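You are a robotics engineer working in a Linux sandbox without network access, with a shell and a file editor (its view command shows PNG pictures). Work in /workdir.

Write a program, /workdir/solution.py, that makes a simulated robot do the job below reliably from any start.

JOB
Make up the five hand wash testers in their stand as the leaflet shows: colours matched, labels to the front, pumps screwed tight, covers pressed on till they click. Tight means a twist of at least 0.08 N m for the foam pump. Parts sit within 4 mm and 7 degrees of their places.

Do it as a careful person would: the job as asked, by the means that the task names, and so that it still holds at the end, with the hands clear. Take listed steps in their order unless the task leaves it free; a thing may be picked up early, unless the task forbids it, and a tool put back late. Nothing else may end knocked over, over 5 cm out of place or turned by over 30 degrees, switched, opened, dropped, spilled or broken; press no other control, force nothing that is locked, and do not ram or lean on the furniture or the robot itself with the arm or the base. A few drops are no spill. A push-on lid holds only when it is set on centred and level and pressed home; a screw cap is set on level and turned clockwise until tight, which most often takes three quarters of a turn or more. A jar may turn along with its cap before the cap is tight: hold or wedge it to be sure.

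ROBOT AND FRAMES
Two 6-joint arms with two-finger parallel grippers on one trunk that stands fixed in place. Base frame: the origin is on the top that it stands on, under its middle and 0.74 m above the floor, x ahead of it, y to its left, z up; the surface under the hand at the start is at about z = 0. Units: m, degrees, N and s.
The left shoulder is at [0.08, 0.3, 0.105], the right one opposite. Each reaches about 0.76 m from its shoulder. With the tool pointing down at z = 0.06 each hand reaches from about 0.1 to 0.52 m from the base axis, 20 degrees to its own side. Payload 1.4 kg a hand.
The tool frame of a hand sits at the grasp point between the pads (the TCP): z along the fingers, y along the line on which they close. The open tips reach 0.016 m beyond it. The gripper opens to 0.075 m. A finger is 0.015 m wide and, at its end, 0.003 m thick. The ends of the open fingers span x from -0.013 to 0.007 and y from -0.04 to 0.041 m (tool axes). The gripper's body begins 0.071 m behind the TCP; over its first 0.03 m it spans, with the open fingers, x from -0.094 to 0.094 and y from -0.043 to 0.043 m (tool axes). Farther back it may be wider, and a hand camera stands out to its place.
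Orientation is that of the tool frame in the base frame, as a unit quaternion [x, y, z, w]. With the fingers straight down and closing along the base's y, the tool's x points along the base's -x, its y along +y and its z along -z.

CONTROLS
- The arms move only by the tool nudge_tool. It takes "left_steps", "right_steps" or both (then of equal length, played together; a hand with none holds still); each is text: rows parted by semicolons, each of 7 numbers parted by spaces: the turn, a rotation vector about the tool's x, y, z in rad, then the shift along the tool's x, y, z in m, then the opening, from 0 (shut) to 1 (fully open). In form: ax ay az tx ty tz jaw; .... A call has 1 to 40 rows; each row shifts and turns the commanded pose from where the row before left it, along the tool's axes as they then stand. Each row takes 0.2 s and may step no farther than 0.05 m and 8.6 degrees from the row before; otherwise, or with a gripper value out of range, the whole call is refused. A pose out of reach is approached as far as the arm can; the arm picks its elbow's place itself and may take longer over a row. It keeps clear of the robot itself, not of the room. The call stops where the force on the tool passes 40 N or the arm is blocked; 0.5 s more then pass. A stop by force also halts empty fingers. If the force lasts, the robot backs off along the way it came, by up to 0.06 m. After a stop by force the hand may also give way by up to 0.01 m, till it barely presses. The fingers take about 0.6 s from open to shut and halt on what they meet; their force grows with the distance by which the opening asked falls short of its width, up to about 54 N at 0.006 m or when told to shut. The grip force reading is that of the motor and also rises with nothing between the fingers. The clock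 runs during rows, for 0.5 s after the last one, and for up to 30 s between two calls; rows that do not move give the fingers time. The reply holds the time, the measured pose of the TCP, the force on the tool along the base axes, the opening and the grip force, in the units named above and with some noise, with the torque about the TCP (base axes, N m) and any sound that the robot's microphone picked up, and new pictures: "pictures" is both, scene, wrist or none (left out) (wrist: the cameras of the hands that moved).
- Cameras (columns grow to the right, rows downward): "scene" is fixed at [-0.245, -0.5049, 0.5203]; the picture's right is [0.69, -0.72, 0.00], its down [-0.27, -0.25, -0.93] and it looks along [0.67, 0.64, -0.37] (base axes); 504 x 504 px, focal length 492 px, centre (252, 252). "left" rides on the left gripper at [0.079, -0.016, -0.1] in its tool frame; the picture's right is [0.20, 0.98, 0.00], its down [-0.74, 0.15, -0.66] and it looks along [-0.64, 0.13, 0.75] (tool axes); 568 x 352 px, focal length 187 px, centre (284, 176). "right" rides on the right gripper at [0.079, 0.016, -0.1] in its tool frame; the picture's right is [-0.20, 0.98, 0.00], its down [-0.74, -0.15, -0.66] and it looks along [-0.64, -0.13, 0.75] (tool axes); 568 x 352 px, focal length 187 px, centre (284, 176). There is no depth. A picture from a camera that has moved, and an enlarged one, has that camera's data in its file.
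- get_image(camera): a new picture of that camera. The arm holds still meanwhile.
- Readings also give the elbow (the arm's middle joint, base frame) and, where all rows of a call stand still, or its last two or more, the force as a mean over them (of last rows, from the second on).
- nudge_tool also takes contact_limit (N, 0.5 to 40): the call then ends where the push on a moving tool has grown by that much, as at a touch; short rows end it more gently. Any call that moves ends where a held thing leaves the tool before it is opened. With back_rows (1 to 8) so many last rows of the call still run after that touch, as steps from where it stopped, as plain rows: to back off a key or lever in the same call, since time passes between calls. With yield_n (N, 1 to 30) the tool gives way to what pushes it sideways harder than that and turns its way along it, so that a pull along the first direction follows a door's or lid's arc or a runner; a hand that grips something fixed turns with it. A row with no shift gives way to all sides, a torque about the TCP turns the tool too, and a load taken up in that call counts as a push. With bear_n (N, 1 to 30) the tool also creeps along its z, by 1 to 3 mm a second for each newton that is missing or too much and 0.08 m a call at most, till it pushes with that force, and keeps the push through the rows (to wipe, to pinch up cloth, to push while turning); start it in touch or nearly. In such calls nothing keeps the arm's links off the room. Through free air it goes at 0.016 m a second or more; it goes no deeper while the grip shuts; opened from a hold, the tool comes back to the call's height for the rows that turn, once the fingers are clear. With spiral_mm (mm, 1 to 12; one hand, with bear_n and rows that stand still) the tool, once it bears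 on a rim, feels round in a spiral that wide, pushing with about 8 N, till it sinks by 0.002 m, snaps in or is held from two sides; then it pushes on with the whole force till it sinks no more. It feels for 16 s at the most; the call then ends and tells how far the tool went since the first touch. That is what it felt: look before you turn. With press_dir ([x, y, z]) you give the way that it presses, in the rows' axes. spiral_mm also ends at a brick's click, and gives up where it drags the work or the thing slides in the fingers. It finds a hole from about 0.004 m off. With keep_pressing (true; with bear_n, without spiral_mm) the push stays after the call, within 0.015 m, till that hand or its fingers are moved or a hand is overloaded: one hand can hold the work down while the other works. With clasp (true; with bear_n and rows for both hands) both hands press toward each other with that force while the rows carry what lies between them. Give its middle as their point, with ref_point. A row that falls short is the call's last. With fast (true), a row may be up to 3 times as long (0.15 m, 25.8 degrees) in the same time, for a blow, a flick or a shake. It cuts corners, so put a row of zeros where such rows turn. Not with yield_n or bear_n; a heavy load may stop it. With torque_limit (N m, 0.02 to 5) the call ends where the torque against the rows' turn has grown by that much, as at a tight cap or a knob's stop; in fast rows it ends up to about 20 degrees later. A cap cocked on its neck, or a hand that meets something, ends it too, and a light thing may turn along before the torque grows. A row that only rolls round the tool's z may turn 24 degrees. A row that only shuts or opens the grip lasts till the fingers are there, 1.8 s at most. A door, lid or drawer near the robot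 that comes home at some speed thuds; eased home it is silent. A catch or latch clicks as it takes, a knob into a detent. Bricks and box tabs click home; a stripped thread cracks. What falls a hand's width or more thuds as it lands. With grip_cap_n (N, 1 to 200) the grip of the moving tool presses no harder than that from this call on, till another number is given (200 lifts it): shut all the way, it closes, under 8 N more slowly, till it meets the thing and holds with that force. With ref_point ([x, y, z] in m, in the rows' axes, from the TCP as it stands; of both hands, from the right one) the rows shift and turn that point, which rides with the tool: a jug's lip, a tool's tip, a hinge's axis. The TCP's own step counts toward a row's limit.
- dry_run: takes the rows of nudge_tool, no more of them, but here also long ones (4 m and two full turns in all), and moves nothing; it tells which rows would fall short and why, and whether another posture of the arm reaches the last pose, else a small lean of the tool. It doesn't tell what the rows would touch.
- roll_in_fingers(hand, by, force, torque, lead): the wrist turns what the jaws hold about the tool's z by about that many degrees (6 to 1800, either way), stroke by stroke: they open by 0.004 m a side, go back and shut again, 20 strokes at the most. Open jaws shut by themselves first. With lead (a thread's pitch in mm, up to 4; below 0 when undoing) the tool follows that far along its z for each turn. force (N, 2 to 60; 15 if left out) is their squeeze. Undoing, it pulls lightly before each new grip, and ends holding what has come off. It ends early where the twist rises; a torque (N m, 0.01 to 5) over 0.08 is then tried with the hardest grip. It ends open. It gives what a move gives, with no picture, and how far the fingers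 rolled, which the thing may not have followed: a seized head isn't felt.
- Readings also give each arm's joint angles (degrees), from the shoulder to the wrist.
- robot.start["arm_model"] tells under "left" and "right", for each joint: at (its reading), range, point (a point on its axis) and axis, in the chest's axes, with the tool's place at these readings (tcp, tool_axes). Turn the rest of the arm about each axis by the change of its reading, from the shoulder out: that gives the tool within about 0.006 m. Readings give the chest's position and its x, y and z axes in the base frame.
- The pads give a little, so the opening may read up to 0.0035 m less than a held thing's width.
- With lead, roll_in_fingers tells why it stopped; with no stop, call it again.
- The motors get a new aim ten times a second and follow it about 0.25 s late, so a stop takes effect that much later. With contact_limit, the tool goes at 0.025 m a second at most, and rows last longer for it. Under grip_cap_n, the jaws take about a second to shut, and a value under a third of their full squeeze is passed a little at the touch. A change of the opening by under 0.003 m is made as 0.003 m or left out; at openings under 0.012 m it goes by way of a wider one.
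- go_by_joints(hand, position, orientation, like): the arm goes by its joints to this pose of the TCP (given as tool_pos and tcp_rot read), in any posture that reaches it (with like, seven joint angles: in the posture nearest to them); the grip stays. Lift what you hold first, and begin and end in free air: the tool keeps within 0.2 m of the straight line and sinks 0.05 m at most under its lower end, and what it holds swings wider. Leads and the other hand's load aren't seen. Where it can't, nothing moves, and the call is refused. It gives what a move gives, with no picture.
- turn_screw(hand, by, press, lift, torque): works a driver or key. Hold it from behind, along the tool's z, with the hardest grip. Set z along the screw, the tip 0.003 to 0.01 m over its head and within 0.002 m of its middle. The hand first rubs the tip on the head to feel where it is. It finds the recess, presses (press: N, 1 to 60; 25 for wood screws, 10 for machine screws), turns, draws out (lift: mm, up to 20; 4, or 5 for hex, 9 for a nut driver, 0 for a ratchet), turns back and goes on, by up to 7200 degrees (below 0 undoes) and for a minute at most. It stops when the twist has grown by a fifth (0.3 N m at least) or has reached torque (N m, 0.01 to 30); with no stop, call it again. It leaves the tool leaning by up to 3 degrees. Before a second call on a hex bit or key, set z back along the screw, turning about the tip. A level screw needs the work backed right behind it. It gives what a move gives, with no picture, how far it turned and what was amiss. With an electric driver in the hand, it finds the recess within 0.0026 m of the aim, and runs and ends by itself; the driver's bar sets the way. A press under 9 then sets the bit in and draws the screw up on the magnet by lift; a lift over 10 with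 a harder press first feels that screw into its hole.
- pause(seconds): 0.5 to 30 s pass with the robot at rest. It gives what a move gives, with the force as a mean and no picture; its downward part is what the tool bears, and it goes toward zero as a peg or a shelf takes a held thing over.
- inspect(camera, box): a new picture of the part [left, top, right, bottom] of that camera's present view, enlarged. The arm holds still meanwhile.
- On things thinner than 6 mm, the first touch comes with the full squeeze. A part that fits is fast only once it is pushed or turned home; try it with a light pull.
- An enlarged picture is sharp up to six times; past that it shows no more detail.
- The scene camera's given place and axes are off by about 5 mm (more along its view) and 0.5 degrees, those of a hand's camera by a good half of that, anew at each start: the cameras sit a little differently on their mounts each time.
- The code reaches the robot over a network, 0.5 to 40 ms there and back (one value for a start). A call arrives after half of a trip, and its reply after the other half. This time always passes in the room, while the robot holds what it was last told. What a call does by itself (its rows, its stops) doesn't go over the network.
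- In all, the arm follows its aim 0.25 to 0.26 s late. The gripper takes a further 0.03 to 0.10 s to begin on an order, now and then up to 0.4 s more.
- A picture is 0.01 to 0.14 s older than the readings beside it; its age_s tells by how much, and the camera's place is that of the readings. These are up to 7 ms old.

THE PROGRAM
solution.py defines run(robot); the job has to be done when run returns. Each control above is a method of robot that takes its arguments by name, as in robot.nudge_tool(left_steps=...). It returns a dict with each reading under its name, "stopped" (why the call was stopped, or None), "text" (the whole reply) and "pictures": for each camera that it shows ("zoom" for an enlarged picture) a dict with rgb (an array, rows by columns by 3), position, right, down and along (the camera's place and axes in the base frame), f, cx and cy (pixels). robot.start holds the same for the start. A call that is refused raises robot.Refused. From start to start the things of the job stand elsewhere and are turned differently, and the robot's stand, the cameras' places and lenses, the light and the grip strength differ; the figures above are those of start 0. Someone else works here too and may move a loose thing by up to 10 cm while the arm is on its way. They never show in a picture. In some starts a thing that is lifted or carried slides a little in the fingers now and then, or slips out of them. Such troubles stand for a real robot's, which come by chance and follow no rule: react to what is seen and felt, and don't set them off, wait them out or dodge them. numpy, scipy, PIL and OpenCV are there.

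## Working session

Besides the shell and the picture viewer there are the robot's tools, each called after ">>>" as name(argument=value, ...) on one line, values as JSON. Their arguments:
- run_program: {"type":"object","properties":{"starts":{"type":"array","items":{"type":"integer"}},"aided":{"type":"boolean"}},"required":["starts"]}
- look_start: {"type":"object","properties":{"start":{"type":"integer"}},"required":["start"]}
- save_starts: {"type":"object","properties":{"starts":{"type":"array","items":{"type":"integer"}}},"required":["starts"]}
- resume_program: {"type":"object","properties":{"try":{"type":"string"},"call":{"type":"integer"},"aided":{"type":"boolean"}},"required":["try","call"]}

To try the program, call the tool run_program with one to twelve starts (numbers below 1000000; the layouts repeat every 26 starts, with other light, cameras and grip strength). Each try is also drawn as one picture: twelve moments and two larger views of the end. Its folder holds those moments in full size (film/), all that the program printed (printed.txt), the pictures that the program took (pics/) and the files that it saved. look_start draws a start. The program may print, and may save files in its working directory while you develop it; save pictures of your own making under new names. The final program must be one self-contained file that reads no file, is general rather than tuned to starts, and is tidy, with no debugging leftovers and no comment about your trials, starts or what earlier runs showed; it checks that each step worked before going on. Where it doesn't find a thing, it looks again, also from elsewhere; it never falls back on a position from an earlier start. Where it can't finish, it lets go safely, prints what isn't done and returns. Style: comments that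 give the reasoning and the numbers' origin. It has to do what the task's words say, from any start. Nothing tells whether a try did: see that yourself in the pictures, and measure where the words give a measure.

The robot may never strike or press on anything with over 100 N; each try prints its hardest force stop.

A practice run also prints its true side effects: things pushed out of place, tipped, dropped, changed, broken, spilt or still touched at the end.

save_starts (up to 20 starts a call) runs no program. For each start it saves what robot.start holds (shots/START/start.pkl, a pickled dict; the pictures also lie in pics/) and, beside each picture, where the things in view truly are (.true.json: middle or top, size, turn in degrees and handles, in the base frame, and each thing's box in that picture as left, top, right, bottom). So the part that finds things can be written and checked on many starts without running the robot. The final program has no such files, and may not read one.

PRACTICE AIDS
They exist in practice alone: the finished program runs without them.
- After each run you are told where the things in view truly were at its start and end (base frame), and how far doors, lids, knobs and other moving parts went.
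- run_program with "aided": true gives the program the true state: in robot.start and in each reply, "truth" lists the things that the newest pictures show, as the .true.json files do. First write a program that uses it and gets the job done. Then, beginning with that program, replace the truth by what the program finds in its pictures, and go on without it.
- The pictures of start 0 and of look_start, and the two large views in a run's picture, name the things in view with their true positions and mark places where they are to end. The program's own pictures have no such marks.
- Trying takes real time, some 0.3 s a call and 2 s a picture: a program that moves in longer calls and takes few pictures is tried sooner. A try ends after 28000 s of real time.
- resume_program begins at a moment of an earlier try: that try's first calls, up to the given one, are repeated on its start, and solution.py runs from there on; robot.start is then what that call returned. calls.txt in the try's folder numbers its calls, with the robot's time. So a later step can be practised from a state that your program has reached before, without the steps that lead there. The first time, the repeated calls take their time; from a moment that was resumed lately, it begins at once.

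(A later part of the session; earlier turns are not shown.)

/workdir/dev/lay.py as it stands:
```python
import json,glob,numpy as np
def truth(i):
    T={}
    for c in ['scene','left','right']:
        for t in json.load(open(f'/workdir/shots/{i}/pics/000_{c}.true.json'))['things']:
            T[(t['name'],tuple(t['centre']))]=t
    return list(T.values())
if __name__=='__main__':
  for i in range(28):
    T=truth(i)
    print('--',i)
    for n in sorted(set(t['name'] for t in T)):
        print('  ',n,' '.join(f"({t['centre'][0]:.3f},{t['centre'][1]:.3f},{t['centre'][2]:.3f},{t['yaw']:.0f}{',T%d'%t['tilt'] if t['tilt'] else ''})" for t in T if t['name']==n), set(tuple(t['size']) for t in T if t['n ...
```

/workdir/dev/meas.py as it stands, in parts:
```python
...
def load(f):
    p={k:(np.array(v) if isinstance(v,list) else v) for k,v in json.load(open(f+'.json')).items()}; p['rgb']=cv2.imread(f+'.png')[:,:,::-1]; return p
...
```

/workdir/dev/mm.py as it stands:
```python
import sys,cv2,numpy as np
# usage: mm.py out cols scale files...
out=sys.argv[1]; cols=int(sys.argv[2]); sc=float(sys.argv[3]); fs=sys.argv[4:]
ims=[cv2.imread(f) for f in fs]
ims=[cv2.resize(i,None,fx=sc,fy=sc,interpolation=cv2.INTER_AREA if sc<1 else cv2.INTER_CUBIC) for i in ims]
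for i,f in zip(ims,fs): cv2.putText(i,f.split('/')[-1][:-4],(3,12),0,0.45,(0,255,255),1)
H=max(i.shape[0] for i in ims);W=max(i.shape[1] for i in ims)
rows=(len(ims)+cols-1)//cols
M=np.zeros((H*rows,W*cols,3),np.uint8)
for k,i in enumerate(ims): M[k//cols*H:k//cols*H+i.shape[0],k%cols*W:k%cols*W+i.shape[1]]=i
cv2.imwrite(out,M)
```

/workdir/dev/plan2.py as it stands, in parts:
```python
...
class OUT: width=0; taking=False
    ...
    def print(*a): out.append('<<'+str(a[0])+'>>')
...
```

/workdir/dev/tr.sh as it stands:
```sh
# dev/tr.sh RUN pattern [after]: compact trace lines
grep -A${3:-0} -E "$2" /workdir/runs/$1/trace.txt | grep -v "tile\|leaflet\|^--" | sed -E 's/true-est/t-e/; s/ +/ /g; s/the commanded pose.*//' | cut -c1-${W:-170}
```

```bash
cd /workdir && ls runs | tail -12 && ls runs/028_start27 | head -20 && cat dev/rp.py && W=200 dev/tr.sh 028_start27 "." | sed -n 1,80p
```

```text
026_start24
026_start5
026_start6
026_start8
026_start9
027_start9
028_start27
028_start30
028_start35
028_start39
028_start40
028_start41
calls.txt
ck114.pkl
ck148.pkl
ck171.pkl
ck22.pkl
ck276.pkl
ck318.pkl
ck322.pkl
ck334.pkl
ck359.pkl
ck398.pkl
ck449.pkl
ck482.pkl
ck53.pkl
ck548.pkl
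ck582.pkl
ck640.pkl
ck686.pkl
ck740.pkl
ck771.pkl
# offline replay helpers
import pickle,sys,glob,time,os
os.environ["OPENBLAS_NUM_THREADS"]="1"
for f in sorted(glob.glob('/workdir/src/*.py')): exec(compile(open(f).read(),f,'exec'))
np.set_printoptions(precision=2,suppress=True,linewidth=170)
class End(BaseException): pass
class Replay:
    class Refused(Exception): pass
    def __init__(s,d):
        s.d=d; s.start,s.calls,s.resumed=(pickle.load(open(d+'/log.pkl','rb'))+(None,))[:3]; s.k=0; F=iter(sorted((f for f in glob.glob(d+'/pics/*.png') if '/000_' not in f),key=lambda f:int(f.split('/')[-1].split('_')[0])))
        s.files={k+1:{c:next(F,None) for c in sorted(r['pictures'])} for k,(n,kw,r) in enumerate(s.calls) if not isinstance(r,str)}; s.truth=s.start.get('truth'); s.t=0
    def __getattr__(s,name):
        def call(**kw):
            while s.k<len(s.calls) and s.calls[s.k][0]!=name: print('   (skip',s.k+1,s.calls[s.k][0],'wanted',name,')'); s.k+=1
            if s.k>=len(s.calls): raise End()
            n,k0,r=s.calls[s.k]; s.k+=1
            if isinstance(r,str): raise s.Refused(r)
            r=dict(r); s.t=r.get('time',s.t); s.truth=r.get('truth') or s.truth
            r['pictures']={c:dict(p,rgb=cv2.imdecode(p['rgb'],1) if 'rgb' in p else cv2.imread(s.files[s.k][c])[:,:,::-1]) for c,p in r['pictures'].items()}
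            return r
        return call
def draw(p,things,blockers,sc=1):
    im=cv2.resize((255*(np.clip(p.rgb,0,255)/255)**.7).astype(np.uint8)[:,:,::-1],None,fx=sc,fy=sc,interpolation=cv2.INTER_CUBIC).copy()
    for o in things:
        for look,X,n in outline(p,o,blockers+p.screens,spacing=5/sc):
            for u in p.project(X)[0]: cv2.circle(im,tuple(np.round(((u+.5)*sc-.5)*16).astype(int)),10,(255,255,0),-1,16,4)
    return im
def tile(ims,cols,out='/workdir/dev/m.png'):
    h=max(i.shape[0] for i in ims);w=max(i.shape[1] for i in ims); ims=[np.pad(i,((0,h-i.shape[0]),(0,w-i.shape[1]),(0,0))) for i in ims]
    ims+=[0*ims[0]]*(-len(ims)%cols); cv2.imwrite(out,np.vstack([np.hstack(ims[k:k+cols]) for k in range(0,len(ims),cols)]))
NAMES={'bottle':'tester bottle','pump':'foam pump','cover':'pump cover','stand':'tester stand'}
def compare(W,truth):
    # errors after the best planar alignment
    rows=[]
    for t in W.known():
        nm=NAMES.get(t.name.split()[-1]); c=place(t.frame,t.shape.middle); T=[x for x in truth if x['name']==nm]
        if T: x=min(T,key=lambda x:size(x['centre']-c)); rows.append((t,c,np.array(x['centre']),x))
    if len(rows)<3: return 'too few'
    A=np.array([r[1] for r in rows]);B=np.array([r[2] for r in rows]); w=np.ones(len(A))
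    for it in range(6):
        x=np.linalg.lstsq(np.vstack([np.c_[w,0*w,-A[:,1]*w],np.c_[0*w,w,A[:,0]*w]]),np.r_[(B-A)[:,0]*w,(B-A)[:,1]*w],rcond=None)[0]
        e=B-A-np.c_[x[0]-x[2]*A[:,1],x[1]+x[2]*A[:,0],0*w]; d=np.linalg.norm(e,axis=1)/MM; w=1/(1+(d/3)**2)
    bad=[f'{r[0].name}:{dd:.0f}mm' for r,dd in zip(rows,d) if dd>4]
    bad+=[f'{r[0].name}:yaw{wrap(yaw_of(r[0].frame)+x[2]-r[3]["yaw"]*DEG)/DEG:.0f}' for r in rows if r[0].shape in(BOTTLE,STAND) and abs(wrap(yaw_of(r[0].frame)+x[2]-r[3]['yaw']*DEG))>4*DEG]
    return f'gauge {x[0]/MM:.0f},{x[1]/MM:.0f},{x[2]/DEG:.1f} median {np.median(d):.1f} bad {bad} missing {[t.name for t in W.things if not t.found]}'
 41s c22 TAKE green bottle left cost 0.1 w 32 tilt 0 lean 0 facing 9.0 [242.8, 230.9, 0.4] t-e [-1.7, -1.8, 0.4] z0.044 yaw2.0 tilt0
 85s c33 held 31.7 share 0.67 0.5 0.2 -1.0 / -0.1 -0.6 -1.1 t-e [-2.7, -1.2, -0.5] z0.063 yaw2.0 tilt1
 85s c33 to home tilt 1
 94s c43 gate 33.0 OK n 2 0.3 0.0 33.0 / 0.1 -0.0 0.2 t-e [-1.3, -0.2, -0.3] z0.084 yaw-91.0 tilt0
 96s c46 gate 14.0 OK n 1 -0.3 -0.0 12.0 / -0.2 0.1 0.0 t-e [-1.8, -0.3, -0.4] z0.063 yaw-91.0 tilt0
 98s c49 gate 0.0 OK n 1 0.5 -0.3 1.3 / -0.5 -0.2 0.2 t-e [-1.4, 0.8, 0.3] z0.053 yaw-91.0 tilt0
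 102s c53 measure green bottle 0.4 share 0.74 twist 0.01 t-e [-2.0, -0.4, 0.2] z0.052 yaw-91.0 tilt0
 102s c53 TAKE yellow bottle left cost 0.1 w 32 tilt 10 lean 0 facing 2.0 [498.6, 297.4, -0.3] t-e [-3.7, 0.7, 1.0] z0.044 yaw12.0 tilt0
 117s c64 held 31.7 share 0.7 1.2 -0.1 -0.3 / 0.5 0.1 -0.5 t-e [-3.0, 0.5, 0.2] z0.064 yaw12.0 tilt0
 117s c64 to home tilt 10
 126s c74 gate 33.0 OK n 2 0.0 -0.1 32.2 / -0.2 -0.2 -0.3 t-e [-2.2, -0.3, -0.6] z0.083 yaw-91.0 tilt1
 128s c77 gate 14.0 OK n 1 -0.4 0.2 14.0 / 0.5 0.3 0.5 t-e [-2.1, -1.1, -0.4] z0.065 yaw-90.0 tilt1
 130s c80 gate 0.0 OK n 1 -0.2 0.6 0.8 / 0.2 0.1 -0.0 t-e [-2.0, -0.8, -0.2] z0.052 yaw-91.0 tilt0
 135s c84 measure yellow bottle 0.7 share 0.89 twist 0.02 t-e [-1.1, -0.8, -0.1] z0.052 yaw-91.0 tilt0
 135s c84 TAKE pink bottle left cost 0.4 w 32 tilt 20 lean 0 facing 15.7 [503.6, 118.2, 0.2] t-e [-1.6, 0.8, 0.6] z0.044 yaw-78.0 tilt0
 147s c94 held 31.7 share 0.8 1.2 -0.1 2.3 / 0.5 -0.0 -0.0 t-e [-2.1, 0.4, -0.8] z0.063 yaw-78.0 tilt0
 147s c94 to home tilt 20
 155s c104 gate 33.0 OK n 2 0.8 0.5 32.7 / 0.2 0.0 0.3 t-e [-1.9, -0.8, -1.1] z0.083 yaw-90.0 tilt1
 157s c107 gate 14.0 OK n 1 -0.9 -0.8 12.9 / -0.1 0.3 0.0 t-e [-1.6, -0.7, -1.3] z0.063 yaw-90.0 tilt0
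 158s c110 gate 0.0 OK n 1 -1.1 -0.2 1.0 / 0.1 0.3 0.1 t-e [-1.5, -0.2, -0.4] z0.052 yaw-90.0 tilt1
 162s c114 measure pink bottle 0.6 share 0.91 twist 0.0 t-e [-1.7, -0.6, -0.1] z0.052 yaw-90.0 tilt0
 162s c114 TAKE orange bottle right cost 0.9 w 32 tilt 20 lean 0 facing 18.8 [420.3, -4.3, 0.1] t-e [-1.3, 0.4, 0.7] z0.044 yaw155.0 tilt0
 180s c125 held 31.8 share 0.72 -1.5 -0.9 0.6 / 1.1 0.1 0.8 t-e [-1.6, 0.8, 0.5] z0.061 yaw154.0 tilt0
 180s c125 to home tilt 20
 191s c138 gate 33.0 OK n 3 0.1 1.4 33.4 / 0.2 -0.0 0.0 t-e [-2.4, -0.3, -0.8] z0.084 yaw-89.0 tilt1
 193s c141 gate 14.0 OK n 1 1.0 0.1 15.1 / 0.4 -0.6 0.0 t-e [-2.2, -0.0, -0.6] z0.066 yaw-89.0 tilt1
 195s c144 gate 0.0 OK n 1 0.8 -0.8 1.2 / 0.1 -0.5 -0.5 t-e [-2.1, -0.4, -0.7] z0.052 yaw-89.0 tilt1
 199s c148 measure orange bottle 0.8 share 0.71 twist -0.02 t-e [-2.5, -0.0, -0.2] z0.052 yaw-90.0 tilt0
 199s c148 TAKE blue bottle left cost 4.2 w 46 tilt 10 lean 0 facing 25.7 [514.8, 225.0, -0.0] t-e [-2.7, 0.1, 0.8] z0.044 yaw94.0 tilt0
 219s c161 held 45.4 share 0.84 2.0 0.0 -1.0 / -0.1 0.0 0.2 t-e [-2.5, 0.2, 0.2] z0.063 yaw94.0 tilt0
 219s c161 to ('stopover', [188.0, 4.0, 0.0], 0) tilt 10
 234s c171 TRUE NEW tester bottle [187.0, 5.0, 44.0] 30.0 0
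 234s c171 TAKE blue bottle left cost 0.1 w 32 tilt 10 lean 0 facing 33.7 [189.0, 4.6, 0.0] t-e [-2.1, 0.4, 0.7] z0.044 yaw30.0 tilt0
 246s c181 held 31.7 share 0.7 1.7 0.2 -0.9 / -0.3 -0.3 -0.6 t-e [-1.5, -0.7, -1.4] z0.059 yaw32.0 tilt0
 246s c181 to home tilt 10
 252s c185 slid -0.0 -0.0 0.0 / -0.0 -0.0 -0.0 share 0.15 t-e [-1.3, -0.9, -25.4] z0.074 yaw-91.0 tilt12
 255s c188 slid -0.0 -0.0 -0.0 / -0.0 -0.0 -0.0 share 0.15 t-e [-1.9, -1.8, -25.9] z0.073 yaw-91.0 tilt13
 257s c191 slid 0.0 -0.0 -0.0 / -0.0 -0.0 -0.0 share 0.12 t-e [-1.0, -1.7, -25.9] z0.073 yaw-92.0 tilt13
 260s c194 slid 0.0 -0.0 -0.0 / -0.0 -0.0 0.0 share 0.12 t-e [-1.0, -2.1, -25.6] z0.073 yaw-91.0 tilt14
 260s c194 gate 33.0 OK n 3 0.7 0.2 47.2 / -1.0 -0.8 0.3 t-e [-1.0, -2.1, -25.6] z0.073 yaw-91.0 tilt14
 263s c197 slid 0.0 -0.0 -0.0 / -0.0 -0.0 0.0 share 0.12 t-e [-1.4, -13.5, -21.6] z0.06 yaw-91.0 tilt38
 263s c197 gate 14.0 CAUGHT n 1 0.8 30.1 30.2 / 3.6 -0.5 1.4 t-e [-1.4, -13.5, -21.6] z0.06 yaw-91.0 tilt38
 266s c200 slid -0.0 0.0 0.0 / 0.0 -0.0 -0.0 share 0.13 t-e [-1.6, -14.2, -22.9] z0.061 yaw-90.0 tilt38
 266s c200 to home tilt 10
 268s c204 slid -0.0 0.0 0.0 / -0.0 0.0 -0.0 share 0.15 t-e [-0.8, -10.7, -12.4] z0.068 yaw-90.0 tilt38
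 268s c204 to home tilt 17
 272s c208 slid 0.0 -0.0 -0.0 / -0.0 -0.0 0.0 share 0.14 t-e [-0.7, -12.2, -9.7] z0.079 yaw-90.0 tilt49
 274s c211 slid 0.0 -0.0 -0.0 / 0.0 -0.0 0.0 share 0.14 t-e [-1.1, -12.3, -9.3] z0.079 yaw-90.0 tilt50
 277s c214 slid 0.0 -0.0 -0.0 / 0.0 -0.0 0.0 share 0.15 t-e [-1.4, -13.0, -9.5] z0.079 yaw-90.0 tilt49
 279s c217 slid -0.0 0.0 0.0 / -0.0 -0.0 -0.0 share 0.13 t-e [-1.2, -13.0, -9.6] z0.079 yaw-90.0 tilt49
 281s c220 slid 0.0 -0.0 -0.0 / 0.0 0.0 0.0 share 0.13 t-e [-1.2, -12.9, -9.5] z0.079 yaw-90.0 tilt49
 284s c223 slid 0.0 -0.0 -0.0 / 0.0 0.0 0.0 share 0.14 t-e [-1.1, -12.9, -9.5] z0.079 yaw-90.0 tilt49
 286s c226 slid 0.0 -0.0 -0.0 / 0.0 0.0 0.0 share 0.16 t-e [-1.1, -12.9, -9.4] z0.079 yaw-90.0 tilt49
 286s c226 gate 33.0 OK n 6 1.6 3.1 36.9 / 0.3 -0.5 0.1 t-e [-1.1, -12.9, -9.4] z0.079 yaw-90.0 tilt49
 288s c229 slid 0.0 -0.0 -0.0 / -0.0 0.0 0.0 share 0.03 t-e [-0.5, -20.4, -2.4] z0.071 yaw-88.0 tilt69
 291s c232 slid 0.0 0.0 -0.0 / 0.0 0.0 0.0 share 0.02 t-e [-0.2, -20.7, -2.0] z0.07 yaw-87.0 tilt70
 293s c235 slid 0.0 0.0 0.0 / 0.0 0.0 -0.0 share 0.05 t-e [0.0, -21.0, -1.4] z0.069 yaw-87.0 tilt72
 296s c238 slid -5.2 -1.3 9.4 / -0.6 19.0 -0.8 share 0.25 t-e [1.6, -17.6, 5.8] z0.068 yaw-86.0 tilt73
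 296s c238 gate 14.0 CAUGHT n 4 -2.9 22.1 13.5 / 21.0 -1.0 0.5 t-e [1.6, -17.6, 5.8] z0.068 yaw-86.0 tilt73
 298s c241 slid -3.2 0.2 0.0 / -0.2 1.4 0.4 share 0.24 t-e [0.9, -14.9, 4.6] z0.084 yaw-83.0 tilt72
 298s c241 to ('stopover', [182.0, 10.0, 0.0], 0) tilt 37
 304s c245 slid -5.3 1.6 3.8 / 0.9 -2.0 2.9 share 0.26 t-e [-3.9, -2.7, 9.5] z0.063 yaw29.0 tilt96
 304s c245 to ('stopover', [188.0, 4.0, 0.0], 0) tilt 35
 308s c249 slid 0.0 0.0 0.0 / 0.0 0.0 0.0 share 0.0 t-e [-2.8, -4.3, 9.2] z0.066 yaw13.0 tilt93
 321s c257 TRUE NEW tester bottle [188.0, 4.0, 23.0] 58.0 90
 321s c257 MOVED blue bottle True -25.5 -41.9 23.0 / -65.9 -108.8 -127.2 [55. 25.] t-e [-0.1, 2.4, 0.0] z0.023 yaw58.0 tilt90
 354s c276 LOOKED ROUND from 257 [] [('blue', np.float32(0.0))] []
 354s c276 TAKE blue bottle left cost 7.3 w 32 tilt 50 lean 90 facing 1.6 [166.2, -33.8, 23.0] t-e [-0.6, 0.8, -0.1] z0.023 yaw58.0 tilt90
 370s c281 MOVED blue bottle True 6.8 -33.2 -0.0 / -0.0 0.0 13.4 [60. 21.] t-e [2.2, 30.9, -0.0] z0.023 yaw58.0 tilt90
 370s c281 !! take the blue bottle is not as it was
 440s c318 LOOKED ROUND from 283 [] [('blue', np.float32(0.0))] []
 440s c318 TAKE blue bottle left cost 6.2 w 32 tilt 50 lean 90 facing 0.0 [172.6, -68.5, 23.0] t-e [2.8, 31.1, -0.1] z0.023 yaw58.0 tilt90
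 446s c320 MOVED blue bottle True 6.3 22.3 -0.0 / -0.0 0.0 -3.1 [51. 10.] t-e [-5.7, 9.5, -0.0] z0.023 yaw58.0 tilt90
 446s c320 !! take the blue bottle is not as it was
 450s c322 TAKE blue bottle left cost 6.2 w 32 tilt 50 lean 90 facing 0.0 [179.0, -46.1, 23.0] t-e [-5.7, 9.5, -0.0] z0.023 yaw58.0 tilt90
 456s c326 MOVED blue bottle True -1.1 -2.9 0.1 / -0.0 0.0 -2.1 [59. 22.] t-e [-2.4, 10.8, -0.0] z0.023 yaw58.0 tilt90
 462s c332 slid 2.2 1.0 -2.1 / 1.7 0.6 3.4 share 0.6 t-e [1.5, 6.1, 0.5] z0.041 yaw133.0 tilt90
 462s c332 held 32.0 share 0.6 2.6 2.0 -2.3 / 1.7 0.7 3.4 t-e [1.5, 6.1, 0.5] z0.041 yaw133.0 tilt90
 462s c332 to ('stopover', [206.0, 196.0, 0.0], 0) tilt 39
 470s c333 !! send the left arm stopped: stopped in row 26 (left hand): the held thing left the tool; 
```

```bash
cd /workdir && CK=171 WANT="180 181 183 184 185" python3 dev/r2.py runs/028_start27 dev/full.py "show(cols=3,w=380)" 2>&1 | tail -3
```

```text
cpu 3 wall 3
end of log
```

View /workdir/dev/m.png

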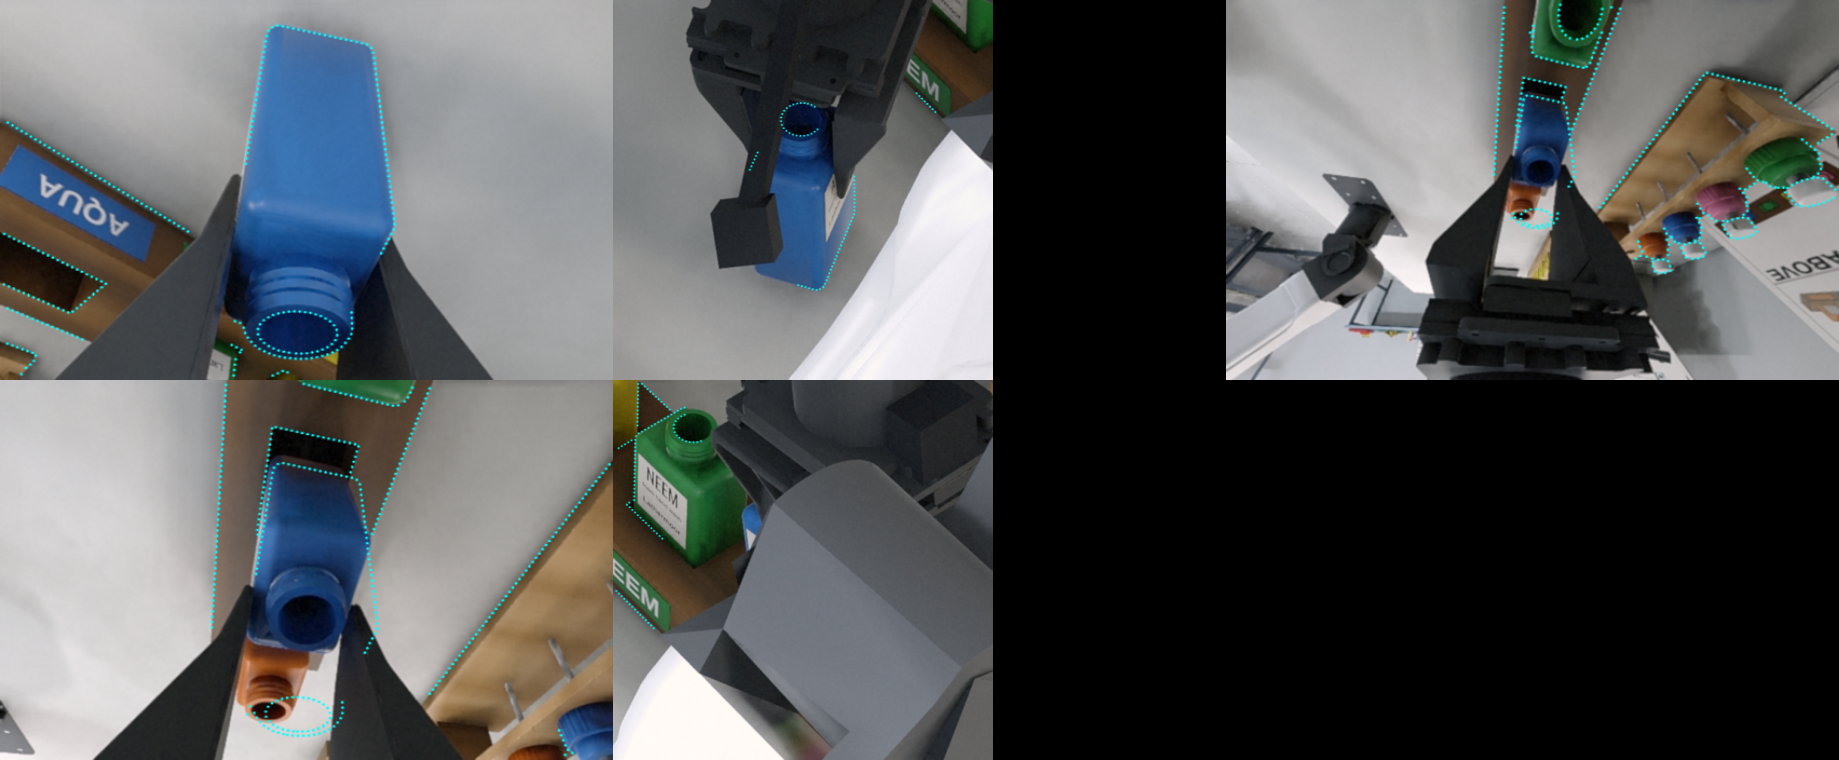

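```bash
cd /workdir && W=190 dev/tr.sh 028_start39 "." | sed -n 7,34p; grep -n "^7[0-9] \|^ *7[0-9][ :]" runs/028_start39/calls.txt | cut -c1-250 | head
```

```text
 107s c60 gate 33.0 OK n 6 -1.7 3.2 31.1 / 0.8 0.4 0.0 t-e [1.3, -0.4, -0.1] z0.083 yaw-77.0 tilt1
 109s c63 gate 14.0 OK n 1 0.0 -0.6 15.3 / -0.1 -0.0 0.1 t-e [0.8, -0.4, -0.3] z0.067 yaw-77.0 tilt0
 111s c66 gate 0.0 OK n 1 -0.1 -0.5 0.5 / -0.1 -0.0 -0.3 t-e [0.9, -0.5, -0.5] z0.052 yaw-78.0 tilt0
 115s c70 measure orange bottle -0.6 share 0.66 twist -0.03 t-e [0.7, -0.2, 0.6] z0.052 yaw-78.0 tilt0
 115s c70 TAKE yellow bottle left cost 2.7 w 46 tilt 10 lean 0 facing 13.7 [420.5, 413.5, -0.3] t-e [-0.5, -3.3, 1.1] z0.044 yaw-84.0 tilt0
 130s c75 !! send the left arm stopped: stopped in row 5 (left hand): the force on the tool passed its limit at 49 N (the readings are from after the stop); 
 135s c78 TAKE yellow bottle left cost 2.8 w 46 tilt 20 lean 0 facing 15.7 [420.4, 412.9, -0.3] t-e [-1.4, -5.7, 1.1] z0.044 yaw-83.0 tilt0
 156s c90 !! take the fingers did not close on the yellow bottle
 158s c94 !! send the left arm stopped: stopped in row 3 (left hand): the held thing left the tool; 
 163s c98 TRUE NEW tester bottle [418.0, 401.0, 44.0] -77.0 0
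 163s c99 LOOKED ROUND from 97 [] [('yellow', 0.0)] []
 163s c99 TAKE yellow bottle left cost 1.8 w 46 tilt 30 lean 0 facing 2.0 [418.6, 403.6, 0.1] t-e [-0.6, -2.6, 0.7] z0.044 yaw-77.0 tilt0
 185s c111 !! take the fingers did not close on the yellow bottle
 248s c145 LOOKED ROUND from 111 ['yellow bottle'] [] [('yellow bottle', True, [451.7, 411.9, 0.0], 0, 't-e [35.3, -101.9, 0.7] z0.044 yaw90.0 tilt0')]
 248s c145 TAKE blue bottle left cost 4.2 w 46 tilt 10 lean 0 facing 47.8 [488.1, 311.5, -0.6] t-e [-1.3, -1.3, 1.3] z0.044 yaw90.0 tilt0
 262s c147 ['heard: thud']
 262s c148 TRUE NEW tester bottle [300.0, 114.0, 57.0] 30.0 90
 262s c148 MOVED yellow bottle False 0.0 0.0 0.0 / 0.0 0.0 0.0 [69. 0.] t-e [35.3, -101.9, 0.7] z0.044 yaw90.0 tilt0
 272s c157 held 45.6 share 0.63 1.2 0.2 0.4 / -0.1 -0.3 -0.5 t-e [-0.7, -1.9, 0.5] z0.062 yaw90.0 tilt0
 272s c157 to ('stopover', [164.0, -14.0, 0.0], 0) tilt 10
 279s c161 slid 0.5 -0.2 3.0 / 0.3 -1.7 0.9 share 0.69 t-e [1.5, -0.4, -3.2] z0.053 yaw0.0 tilt1
 287s c166 TRUE NEW tester bottle [167.0, -13.0, 44.0] 0.0 0
 287s c166 TAKE blue bottle right cost 0.1 w 46 tilt 10 lean 0 facing 58.8 [166.0, -14.6, 0.1] t-e [1.0, 1.6, 0.7] z0.044 yaw0.0 tilt0
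 309s c179 held 45.6 share 0.85 1.2 -0.2 -1.2 / -0.5 0.2 0.2 t-e [2.8, -2.2, -1.5] z0.061 yaw0.0 tilt0
 309s c179 to home tilt 10
 318s c189 gate 33.0 OK n 2 -0.2 1.1 33.2 / 0.1 -0.1 0.2 t-e [1.3, -1.3, -1.1] z0.084 yaw-77.0 tilt0
 320s c192 gate 14.0 OK n 1 -0.6 -0.7 12.7 / -0.0 0.0 -0.2 t-e [0.6, -1.5, -0.7] z0.064 yaw-77.0 tilt0
 322s c195 gate 0.0 OK n 1 -0.4 -0.5 0.6 / 0.0 -0.1 0.1 t-e [0.5, -1.7, -0.5] z0.052 yaw-77.0 tilt0
70:70 114.8 s inspect
71:71 126.5 s nudge_tool
72:72 126.5 s get_image
73:73 128.6 s nudge_tool
74:74 128.6 s get_image
75:75 130.3 s nudge_tool
76:76 132.0 s nudge_tool
77:77 132.8 s go_by_joints
78:78 134.7 s nudge_tool
79:79 141.2 s nudge_tool
```

```bash
cd /workdir && ls runs/028_start39/*.pkl | head -30 | xargs -n1 basename | tr '\n' ' '; cat dev/calls.py; ls runs/028_start39/ runs/028_start39/film | grep -v pkl
```

```text
ck145.pkl ck166.pkl ck199.pkl ck22.pkl ck220.pkl ck249.pkl ck271.pkl ck302.pkl ck324.pkl ck356.pkl ck413.pkl ck445.pkl ck497.pkl ck525.pkl ck582.pkl ck614.pkl ck670.pkl ck70.pkl ck700.pkl ck718.pkl ck78.pkl ck783.pkl ck796.pkl ck838.pkl ck853.pkl ck856.pkl ck892.pkl ck99.pkl log.pkl moves.pkl import pickle,sys,numpy as np
np.set_printoptions(precision=2,suppress=True,linewidth=200)
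st,calls=pickle.load(open(sys.argv[1]+'/log.pkl','rb'))[:2]; side=sys.argv[2]
for k in range(int(sys.argv[3]),int(sys.argv[4])):
    n,kw,r=calls[k-1]
    if isinstance(r,str): print(k,n,r); continue
    if side+'_tool_pos' not in r: print(k,n,list(r),r['text'][:200]); continue
    rows=kw.get(side+'_steps'); s=''
    if rows:
        R=np.array([[float(v) for v in x.split()] for x in rows.split(';')]); s=f'{len(R)} rows sum {np.degrees(R[:,:3].sum(0))} {R[:,3:6].sum(0)*1e3}'
    print(k,n[:5],r.get('time'),np.array(r[side+'_joint angles'])[[0,1,3,4,5,6]],np.array(r[side+'_tool_pos'])*1e3,'F',np.array(r[side+'_contact_force']),s,r['stopped'] or '')
    if len(sys.argv)>5: print('    ',r['text'][:int(sys.argv[5])])
runs/028_start39/:
calls.txt
film
film.png
pics
printed.txt
solution.py
trace.txt

runs/028_start39/film:
00_0s.png
01_39s.png
02_100s.png
03_151s.png
04_201s.png
05_294s.png
06_471s.png
07_656s.png
08_866s.png
09_1016s.png
10_1194s.png
11_1390s.png
```

```bash
cd /workdir && python3 dev/calls.py runs/028_start39 left 73 92 | grep -v "get_i\|inspe" | cut -c1-220; python3 dev/calls.py runs/028_start39 left 108 114 | cut -c1-200; python3 - <<'E'
import pickle
st,calls=pickle.load(open('/workdir/runs/028_start39/log.pkl','rb'))[:2]
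print([(k+1,calls[k][2].get('left_width'),calls[k][2].get('left_grip_force')) for k in list(range(87,98))+list(range(108,116))+[145,146]])
E
CK=70 WANT="72 74 80 82 84" python3 dev/r2.py runs/028_start39 dev/full.py "show(cols=3,w=352)" 2>&1 | tail -1; python3 dev/mm.py /workdir/dev/m2.png 2 1 runs/028_start39/film/00_0s.png runs/028_start39/film/03_151s.png
```

```text
73 nudge 128.6 [-14.3  20.5  84.4  63.   86.8 -14.2] [421.6 393.5 102.6] F [-1.5 -8.3 10.1] 7 rows sum [-1.65  1.46 -2.11] [ 4.36  7.08 45.49] 
75 nudge 130.3 [-14.2  21.   86.5  60.5  85.8 -15.4] [423.8 391.3  90.8] F [ 0.4 -0.2  3. ] 7 rows sum [-0.58  1.01 -1.38] [ 3.54  5.38 27.08] stopped in row 5 (left hand): the force on the tool passed its limit at 49 N 
76 nudge 132.0 [-13.4  21.   86.4  60.9  86.  -15. ] [423.3 386.3  91.2] F [-1.4 -2.2  1.6] 5 rows sum [0. 0. 0.] [0. 0. 0.] 
77 go_by 132.8 [-13.2  20.9  86.4  61.   85.8 -15.1] [423.7 384.5  91.6] F [-0.6 -0.8  0.7]  
78 nudge 134.7 [-14.5  20.8  77.4  73.9  83.8 -16. ] [406.3 383.1 132.5] F [-0.1 -3.1 -1.9] 7 rows sum [-1.61  0.88 -1.92] [  3.25  15.23 -54.08] 
79 nudge 141.2 [-15.7  11.2  95.6  52.   83.7 -15.9] [418.7 394.5 111.5] F [ 3.1 -8.1  1. ] 5 rows sum [-3.48 -6.82 -5.12] [19.95 18.72 32.23] 
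81 nudge 143.1 [-15.3  11.4  99.7  45.9  84.4 -13.3] [425.3 393.1  93.5] F [ -4.2 -11.9   6.6] 6 rows sum [-1.13  0.94 -2.57] [ 6.21 -1.95 37.06] 
83 nudge 145.0 [-15.1  12.  100.3  44.7  84.7 -12.8] [427.  393.3  87.6] F [ -4.4 -12.1  15.6] 6 rows sum [-0.09  1.15 -0.75] [ 5.54 -0.03 22.86] 
85 nudge 146.7 [-15.1  12.  100.4  44.6  84.8 -12.7] [427.2 393.4  87.3] F [ -5.1 -12.3  18.2] 5 rows sum [-0.02  0.4  -0.29] [ 3.3  -0.01  3.44] 
86 nudge 148.3 [-15.   12.  100.5  44.4  84.9 -12.5] [427.8 393.4  87. ] F [ -4.4 -12.1  18.7] 5 rows sum [ 0.01 -0.17  0.02] [ 0.66 -0.08  0.6 ] 
87 nudge 149.8 [-15.   11.8 100.8  43.8  85.  -12.4] [428.4 393.3  87. ] F [ -2.6 -11.6  19.2] 5 rows sum [-0.02 -0.39  0.02] [-0.94  0.1  -0.34] 
88 nudge 151.3 [-15.   11.7 100.9  43.5  85.1 -12.3] [429.3 393.5  87.1] F [ -6.8 -14.   17.3] 5 rows sum [-0.   -0.24  0.03] [-0.32 -0.03 -0.52] 
89 nudge 152.9 [-14.9  11.8 100.9  43.4  85.1 -12.3] [429.4 393.6  87. ] F [ -8.6 -13.7  18.1] 5 rows sum [ 0.   -0.14  0.02] [ 0.14 -0.03 -0.57] 
90 nudge 155.8 [-16.   12.1 100.9  41.6  86.5 -11.3] [433.6 405.5  86.8] F [-6.7 -8.7 15.3] 5 rows sum [0. 0. 0.] [0. 0. 0.] 
108 nudge 178.2 [-14.3   2.2 114.5  32.9  89.   -3.9] [409.  388.6  83.1] F [-14.2 -15.2  22.4] 5 rows sum [ 0.1  -0.08  0.02] [-0.17 -0.28 -0.51] 
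109 nudge 179.8 [-14.2   2.2 114.5  32.7  89.   -3.8] [409.5 388.5  83. ] F [-15.3 -15.3  21.2] 5 rows sum [ 0.03 -0.01  0.01] [ 0.12 -0.01 -0.24] 
110 nudge 181.3 [-14.2   2.2 114.6  32.5  89.   -3.7] [409.9 388.7  83. ] F [-14.4 -14.8  21.2] 5 rows sum [ 0.02 -0.01  0.01] [ 0.14  0.01 -0.24] 
111 nudge 185.0 [-15.6   3.9 114.4  25.1  90.3  -2.6] [434.9 407.5  85.9] F [-6.5 -8.5 14. ] 5 rows sum [0. 0. 0.] [0. 0. 0.] 
112 get_image ['stopped', 'text', 'taken', 'truth', 'pictures'] taken
113 get_image ['stopped', 'text', 'taken', 'truth', 'pictures'] taken
[(88, 0.0597, 0.0), (89, 0.0597, 0.0), (90, 0.0331, 15.5), (91, None, None), (92, None, None), (93, None, None), (94, 0.0141, 0.0), (95, 0.0296, 0.1), (96, 0.0296, 0.1), (97, 0.0296, 0.0), (98, None, None), (109, 0.0593, 0.0), (110, 0.0593, 0.0), (111, 0.0205, 16.6), (112, None, None), (113, None, None), (114, None, None), (115, 0.0205, 17.0), (116, None, None), (146, 0.0201, 16.1), (147, 0.06, 0.0)]
end of log
```

View /workdir/dev/m.png

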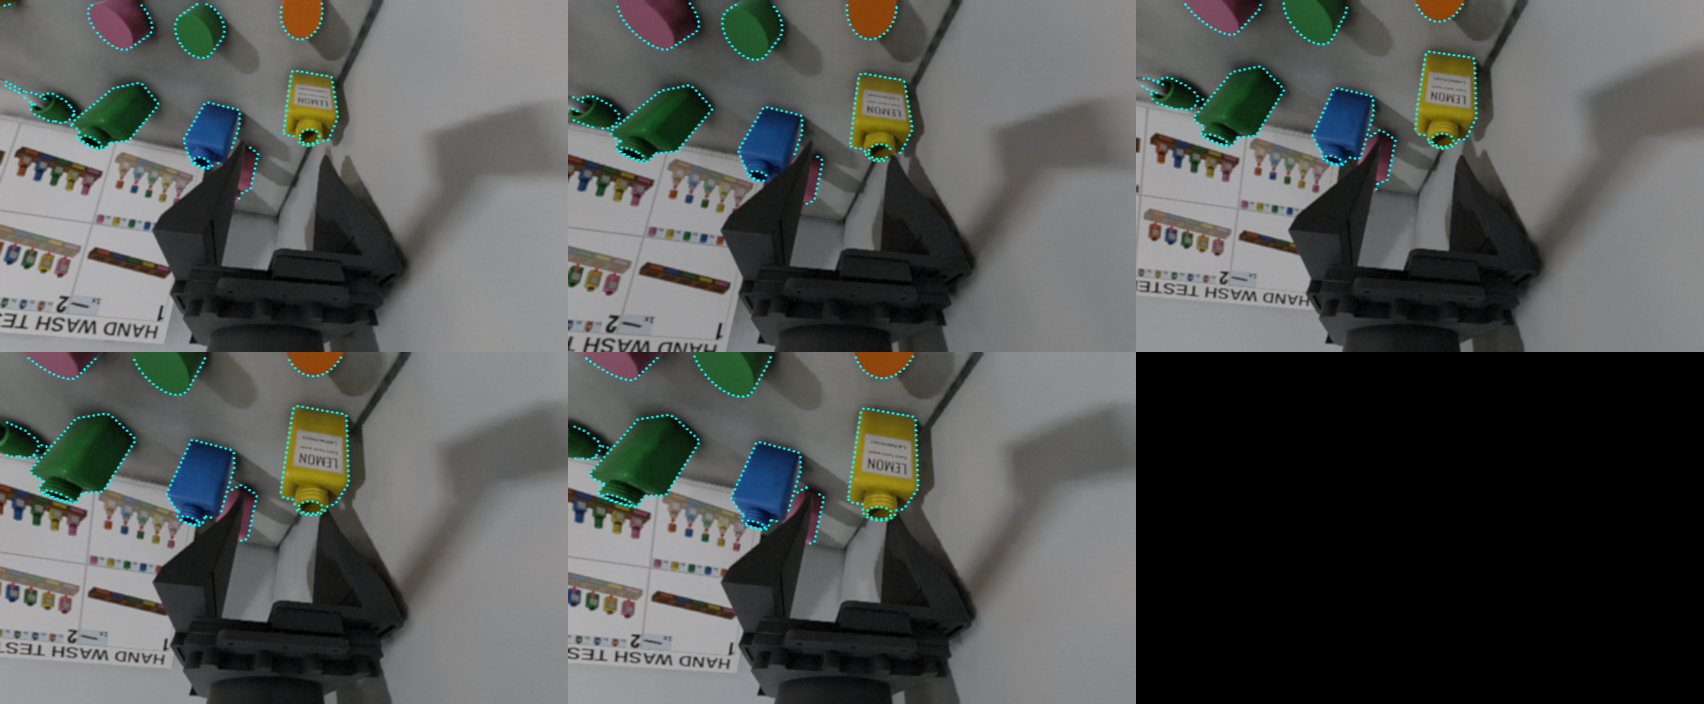

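View /workdir/dev/m2.png

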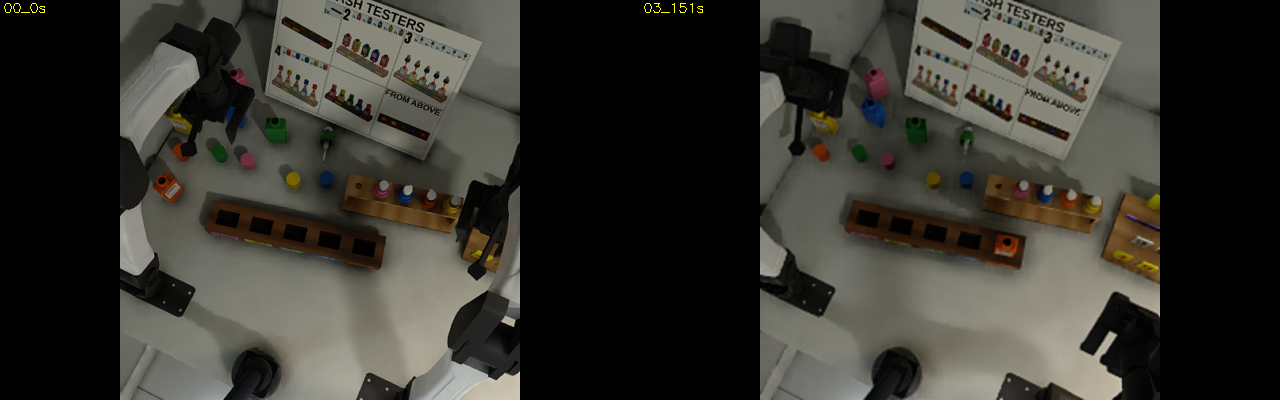

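```bash
cd /workdir && cat dev/t26.py && ls runs | tr '\n' ' ' && ls beliefs | tr '\n' ' '
```

```text
# survey replay: yellow pump vs truth; saves beliefs for the planner
exec(open('/workdir/dev/rp.py').read()); exec(open('/workdir/dev/log.py').read())
from lay import truth
for d in sys.argv[1:]:
    R=Replay(d); S=Job(R); W=S.world; t=time.time(); i=int(d.split('start')[1])%26
    try: st=S.first_survey()
    except End: print(d,'short'); continue
    p=max(W.pumps,key=lambda p:lean_of(p.frame)); T=[x for x in truth(i) if x['name']=='foam pump' and x['tilt']>40]
    print(i,'%.0fs'%(time.time()-t),compare(W,truth(i)),'| lean %.0f'%(lean_of(p.frame)/DEG),T and T[0]['tilt'],'heading %.0f'%(math.atan2(p.frame[1,2],p.frame[0,2])/DEG),T and mm(T[0]['centre']-place(p.frame,PUMP.middle)),flush=True)
    os.makedirs(f'/tmp/b{i}',exist_ok=True); os.chdir(f'/tmp/b{i}'); R.calls=[]; R.base=0; del p; Logged.checkpoint(R,S); os.chdir("/workdir"); os.replace(f"/tmp/b{i}/ck0.pkl",f"beliefs/b{i}.pkl")
002_start1 004_start6 005_start5 006_start3 006_start6 006_start9 007_start0 008_start0 009_start8 010_start3 011_start3 012_start3 013_start0 013_start23 013_start6 014_start0 014_start13 014_start23 014_start25 014_start6 015_start15 016_start15 017_start15 018_start15 019_start15 020_start15 021_start15 021_start22 022_start22 023_start15 023_start22 024_start22 025_start1 025_start15 025_start2 025_start4 026_start11 026_start13 026_start14 026_start19 026_start20 026_start24 026_start5 026_start6 026_start8 026_start9 027_start9 028_start27 028_start30 028_start35 028_start39 028_start40 028_start41 b1.pkl b11.pkl b13.pkl b14.pkl b15.pkl b19.pkl b2.pkl b20.pkl b24.pkl b4.pkl b5.pkl b6.pkl b8.pkl b9.pkl 
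```

```bash
cd /workdir && W=175 dev/tr.sh 028_start35 "TAKE pink cover" 14 | sed -n 1,34p
```

```text
 1094s c679 TAKE pink cover left cost 0.8 w 31 tilt 10 lean 0 facing 0.0 [256.5, 231.7, 0.1] t-e [0.5, 1.3, -0.2] z0.017 yaw110.0 tilt0
 1111s c691 held 29.7 share 0.89 0.0 0.2 0.6 / -0.3 -0.8 -0.1 t-e [-0.8, 1.0, 0.4] z0.037 yaw110.0 tilt1
 1111s c691 to ('stopover', [260.0, 58.0, 0.0], 0) tilt 9
 1130s c701 TAKE pink cover left cost 0.8 w 31 tilt 10 lean 0 facing 0.0 [261.1, 60.2, 0.1] t-e [-1.1, 0.8, -0.2] z0.017 yaw-64.0 tilt0
 1143s c713 held 30.0 share 0.73 -0.3 0.1 -0.3 / -0.4 -0.6 -0.7 t-e [-2.1, 0.7, 1.6] z0.035 yaw-65.0 tilt0
 1143s c713 to ('stopover', [266.0, 52.0, 0.0], 0) tilt 9
 1161s c722 TAKE pink cover right cost 1.0 w 31 tilt 30 lean 0 facing 0.0 [266.5, 52.9, 0.0] t-e [-1.5, 1.1, -0.1] z0.017 yaw96.0 tilt0
 1178s c733 held 30.0 share 0.6 -1.1 -0.3 0.7 / 0.0 -1.6 0.2 t-e [-2.5, 0.3, 1.2] z0.032 yaw97.0 tilt0
 1178s c733 to home tilt 29
 1186s c743 gate 33.0 OK n 2 0.3 -0.7 27.9 / -0.9 0.2 -0.3 t-e [-0.9, 2.0, -0.3] z0.144 yaw64.0 tilt1
 1191s c752 gate 13.0 OK n 3 0.5 -0.5 11.1 / -0.6 0.3 0.0 t-e [-0.1, 3.0, -0.6] z0.127 yaw65.0 tilt2
 1193s c755 slid -1.8 -0.2 0.7 / -1.0 11.0 0.6 share 0.44 t-e [-0.7, 1.8, -1.4] z0.125 yaw65.0 tilt4
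 1193s c755 gate 1.0 CAUGHT n 1 1.2 0.2 10.0 / -8.9 4.2 -0.5 t-e [-0.7, 1.8, -1.4] z0.125 yaw65.0 tilt4
 1196s c758 to home tilt 40
 1206s c771 gate 33.0 OK n 3 -0.0 -0.9 34.8 / 0.4 0.1 -0.4 t-e [-1.5, 1.5, -0.5] z0.151 yaw124.0 tilt2
 1208s c774 slid 5.0 0.2 5.4 / -0.6 6.9 0.3 share 0.37 t-e [-1.7, 3.2, 8.9] z0.126 yaw125.0 tilt1
 1208s c774 gate 13.0 CAUGHT n 1 2.5 -4.6 0.5 / -6.6 -3.9 -0.0 t-e [-1.7, 3.2, 8.9] z0.126 yaw125.0 tilt1
 1211s c777 slid -0.5 -0.0 0.2 / -0.2 1.2 0.1 share 0.27 t-e [-2.0, 2.4, 7.5] z0.164 yaw125.0 tilt4
 1211s c777 to home tilt 39
 1215s c781 slid -4.6 -0.6 -3.5 / -0.6 4.4 0.4 share 0.5 t-e [-2.1, 0.4, 1.3] z0.163 yaw65.0 tilt8
 1215s c781 to home tilt 44
 1233s c795 TAKE pink cover right cost 1.0 w 31 tilt 30 lean 0 facing 0.0 [265.6, 53.1, 0.0] t-e [-0.6, 1.9, -0.1] z0.017 yaw99.0 tilt0
 1244s c806 held 29.7 share 0.6 0.1 -0.4 -0.1 / -0.4 -1.7 -0.1 t-e [-2.1, 0.7, 0.9] z0.034 yaw100.0 tilt0
 1244s c806 to home tilt 29
 1260s c828 gate 33.0 OK n 6 -5.2 -0.3 31.8 / -0.6 0.6 0.3 t-e [-0.4, 1.8, -0.7] z0.148 yaw71.0 tilt1
 1269s c843 gate 13.0 OK n 5 0.9 -0.4 11.4 / -0.4 0.1 -0.4 t-e [-1.1, 3.0, -0.4] z0.128 yaw70.0 tilt4
 1271s c846 slid -1.5 -0.6 1.5 / -2.0 9.9 1.4 share 0.49 t-e [-1.5, 1.7, -0.2] z0.126 yaw70.0 tilt5
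 1271s c846 gate 1.0 CAUGHT n 1 -0.1 0.8 9.4 / -7.4 5.2 -0.0 t-e [-1.5, 1.7, -0.2] z0.126 yaw70.0 tilt5
 1274s c849 to home tilt 41
 1278s c856 gate 33.0 OK n 1 -0.8 0.6 32.1 / 0.0 -0.0 0.3 t-e [-1.4, 1.1, 0.8] z0.15 yaw71.0 tilt11
 1283s c862 slid -0.8 -0.5 3.0 / -1.0 7.8 1.2 share 0.62 t-e [-1.8, 0.2, 0.7] z0.134 yaw71.0 tilt8
 1283s c862 gate 13.0 CAUGHT n 2 3.6 -0.3 16.3 / -6.2 3.8 -0.9 t-e [-1.8, 0.2, 0.7] z0.134 yaw71.0 tilt8
 1285s c865 to home tilt 45
 1288s c869 slid 0.6 0.7 -3.1 / 1.7 -14.5 -0.3 share 0.52 t-e [-1.5, 2.0, -1.4] z0.163 yaw131.0 tilt15
```

```bash
cd /workdir && CK=722 WANT="742 743 751 752 754 755" python3 dev/r2.py runs/028_start35 dev/full.py "show(cols=3,w=400)" 2>&1 | tail -1; python3 dev/calls.py runs/028_start35 right 738 757 | grep -v "get_i\|inspe" | cut -c1-170; W=150 dev/tr.sh 028_start35 "TAKE pink|SCREW pink|measure pink (pump|bottle)" | head -12
```

```text
end of log
738 nudge 1183.9 [78.9 31.7 57.9 57.5 93.   4.8] [160.5 186.8 165.7] F [-1.5 -5.6 -4.3] 5 rows sum [ 0.88 -2.27 -0.04] [ 2.71 -3.57  5.88] 
741 nudge 1185.5 [78.8 31.4 58.8 56.5 93.   4.9] [161.6 187.6 164.9] F [-0.1  2.5  0.9] 4 rows sum [-0.12 -0.68  0.03] [-0.83  0.07 -0.66] 
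744 nudge 1187.4 [78.7 29.9 65.3 51.  92.5  4.3] [161.5 187.9 147.3] F [-1.1 -0.4 -0.5] 5 rows sum [-0.42 -0.47 -0.32] [ 9.8   0.64 15.28] 
747 nudge 1189.3 [78.8 29.7 65.6 50.4 93.3  4.5] [163.  188.4 148.1] F [ 0.2  1.4 -0.3] 4 rows sum [ 0.6  -0.25 -0.05] [-0.22 -2.27  0.5 ] 
750 nudge 1191.2 [78.7 29.  66.8 49.3 92.9  4. ] [162.7 188.4 148.2] F [-0.5  0.5  0.2] 4 rows sum [-0.4  -0.48 -0.31] [-0.2   1.76 -0.28] 
753 nudge 1193.3 [78.9 27.4 70.4 45.5 93.3  4. ] [162.8 190.2 146.3] F [0.2 2.8 2.9] 5 rows sum [ 0.3  -0.46 -0.19] [ 6.55 -0.35  9.94] 
756 nudge 1195.8 [78.8 28.8 60.2 54.1 93.2  4. ] [163.6 189.3 182.2] F [-0.6 -1.9 -3. ] 7 rows sum [-0.07 -1.13  0.3 ] [-24.85  -1.36 -33.51] 
 102s c55 TAKE pink bottle left cost 0.0 w 46 tilt 0 lean 0 facing 19.6 [361.9, 189.6, -0.1] t-e [0.2, -0.5, 0.9] z0.044 yaw-78.0 tilt0
 142s c88 measure pink bottle 1.0 share 0.9 twist -0.03 t-e [1.4, 1.3, -0.8] z0.052 yaw-95.0 tilt0
 798s c456 TAKE pink pump right cost 3.0 w 33 tilt 31 lean 1 facing 0.0 [358.4, -61.8, 13.8] t-e [-1.7, 3.3, 0.4] z0.065 yaw-91.0 tilt0
 844s c506 measure pink pump 12.1 share 0.79 twist 0.06 t-e [0.3, 1.7, -0.9] z0.087 yaw-112.0 tilt9
 844s c506 SCREW pink pump
 865s c517 measure pink pump 6.9 share 0.35 twist -0.06 t-e [0.1, 1.1, -2.1] z0.081 yaw126.0 tilt0
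 880s c523 measure pink pump 4.1 share 0.71 twist 0.01 t-e [-1.4, 1.3, -0.5] z0.08 yaw6.0 tilt0
 895s c529 measure pink pump 3.4 share 0.68 twist 0.03 t-e [-1.2, 1.2, -0.7] z0.079 yaw-114.0 tilt0
 909s c535 measure pink pump 2.6 share 0.69 twist 0.0 t-e [-1.1, 1.0, -1.0] z0.078 yaw127.0 tilt0
 923s c541 measure pink pump 0.8 share 0.73 twist 0.01 t-e [-0.3, 1.0, -0.1] z0.077 yaw7.0 tilt0
 939s c548 measure pink pump 0.0 share 0.66 twist 0.09 t-e [-0.3, 1.0, -0.3] z0.076 yaw-113.0 tilt0
 956s c555 measure pink pump -0.9 share 0.66 twist 0.18 t-e [-1.1, 0.6, -0.4] z0.075 yaw129.0 tilt0
```

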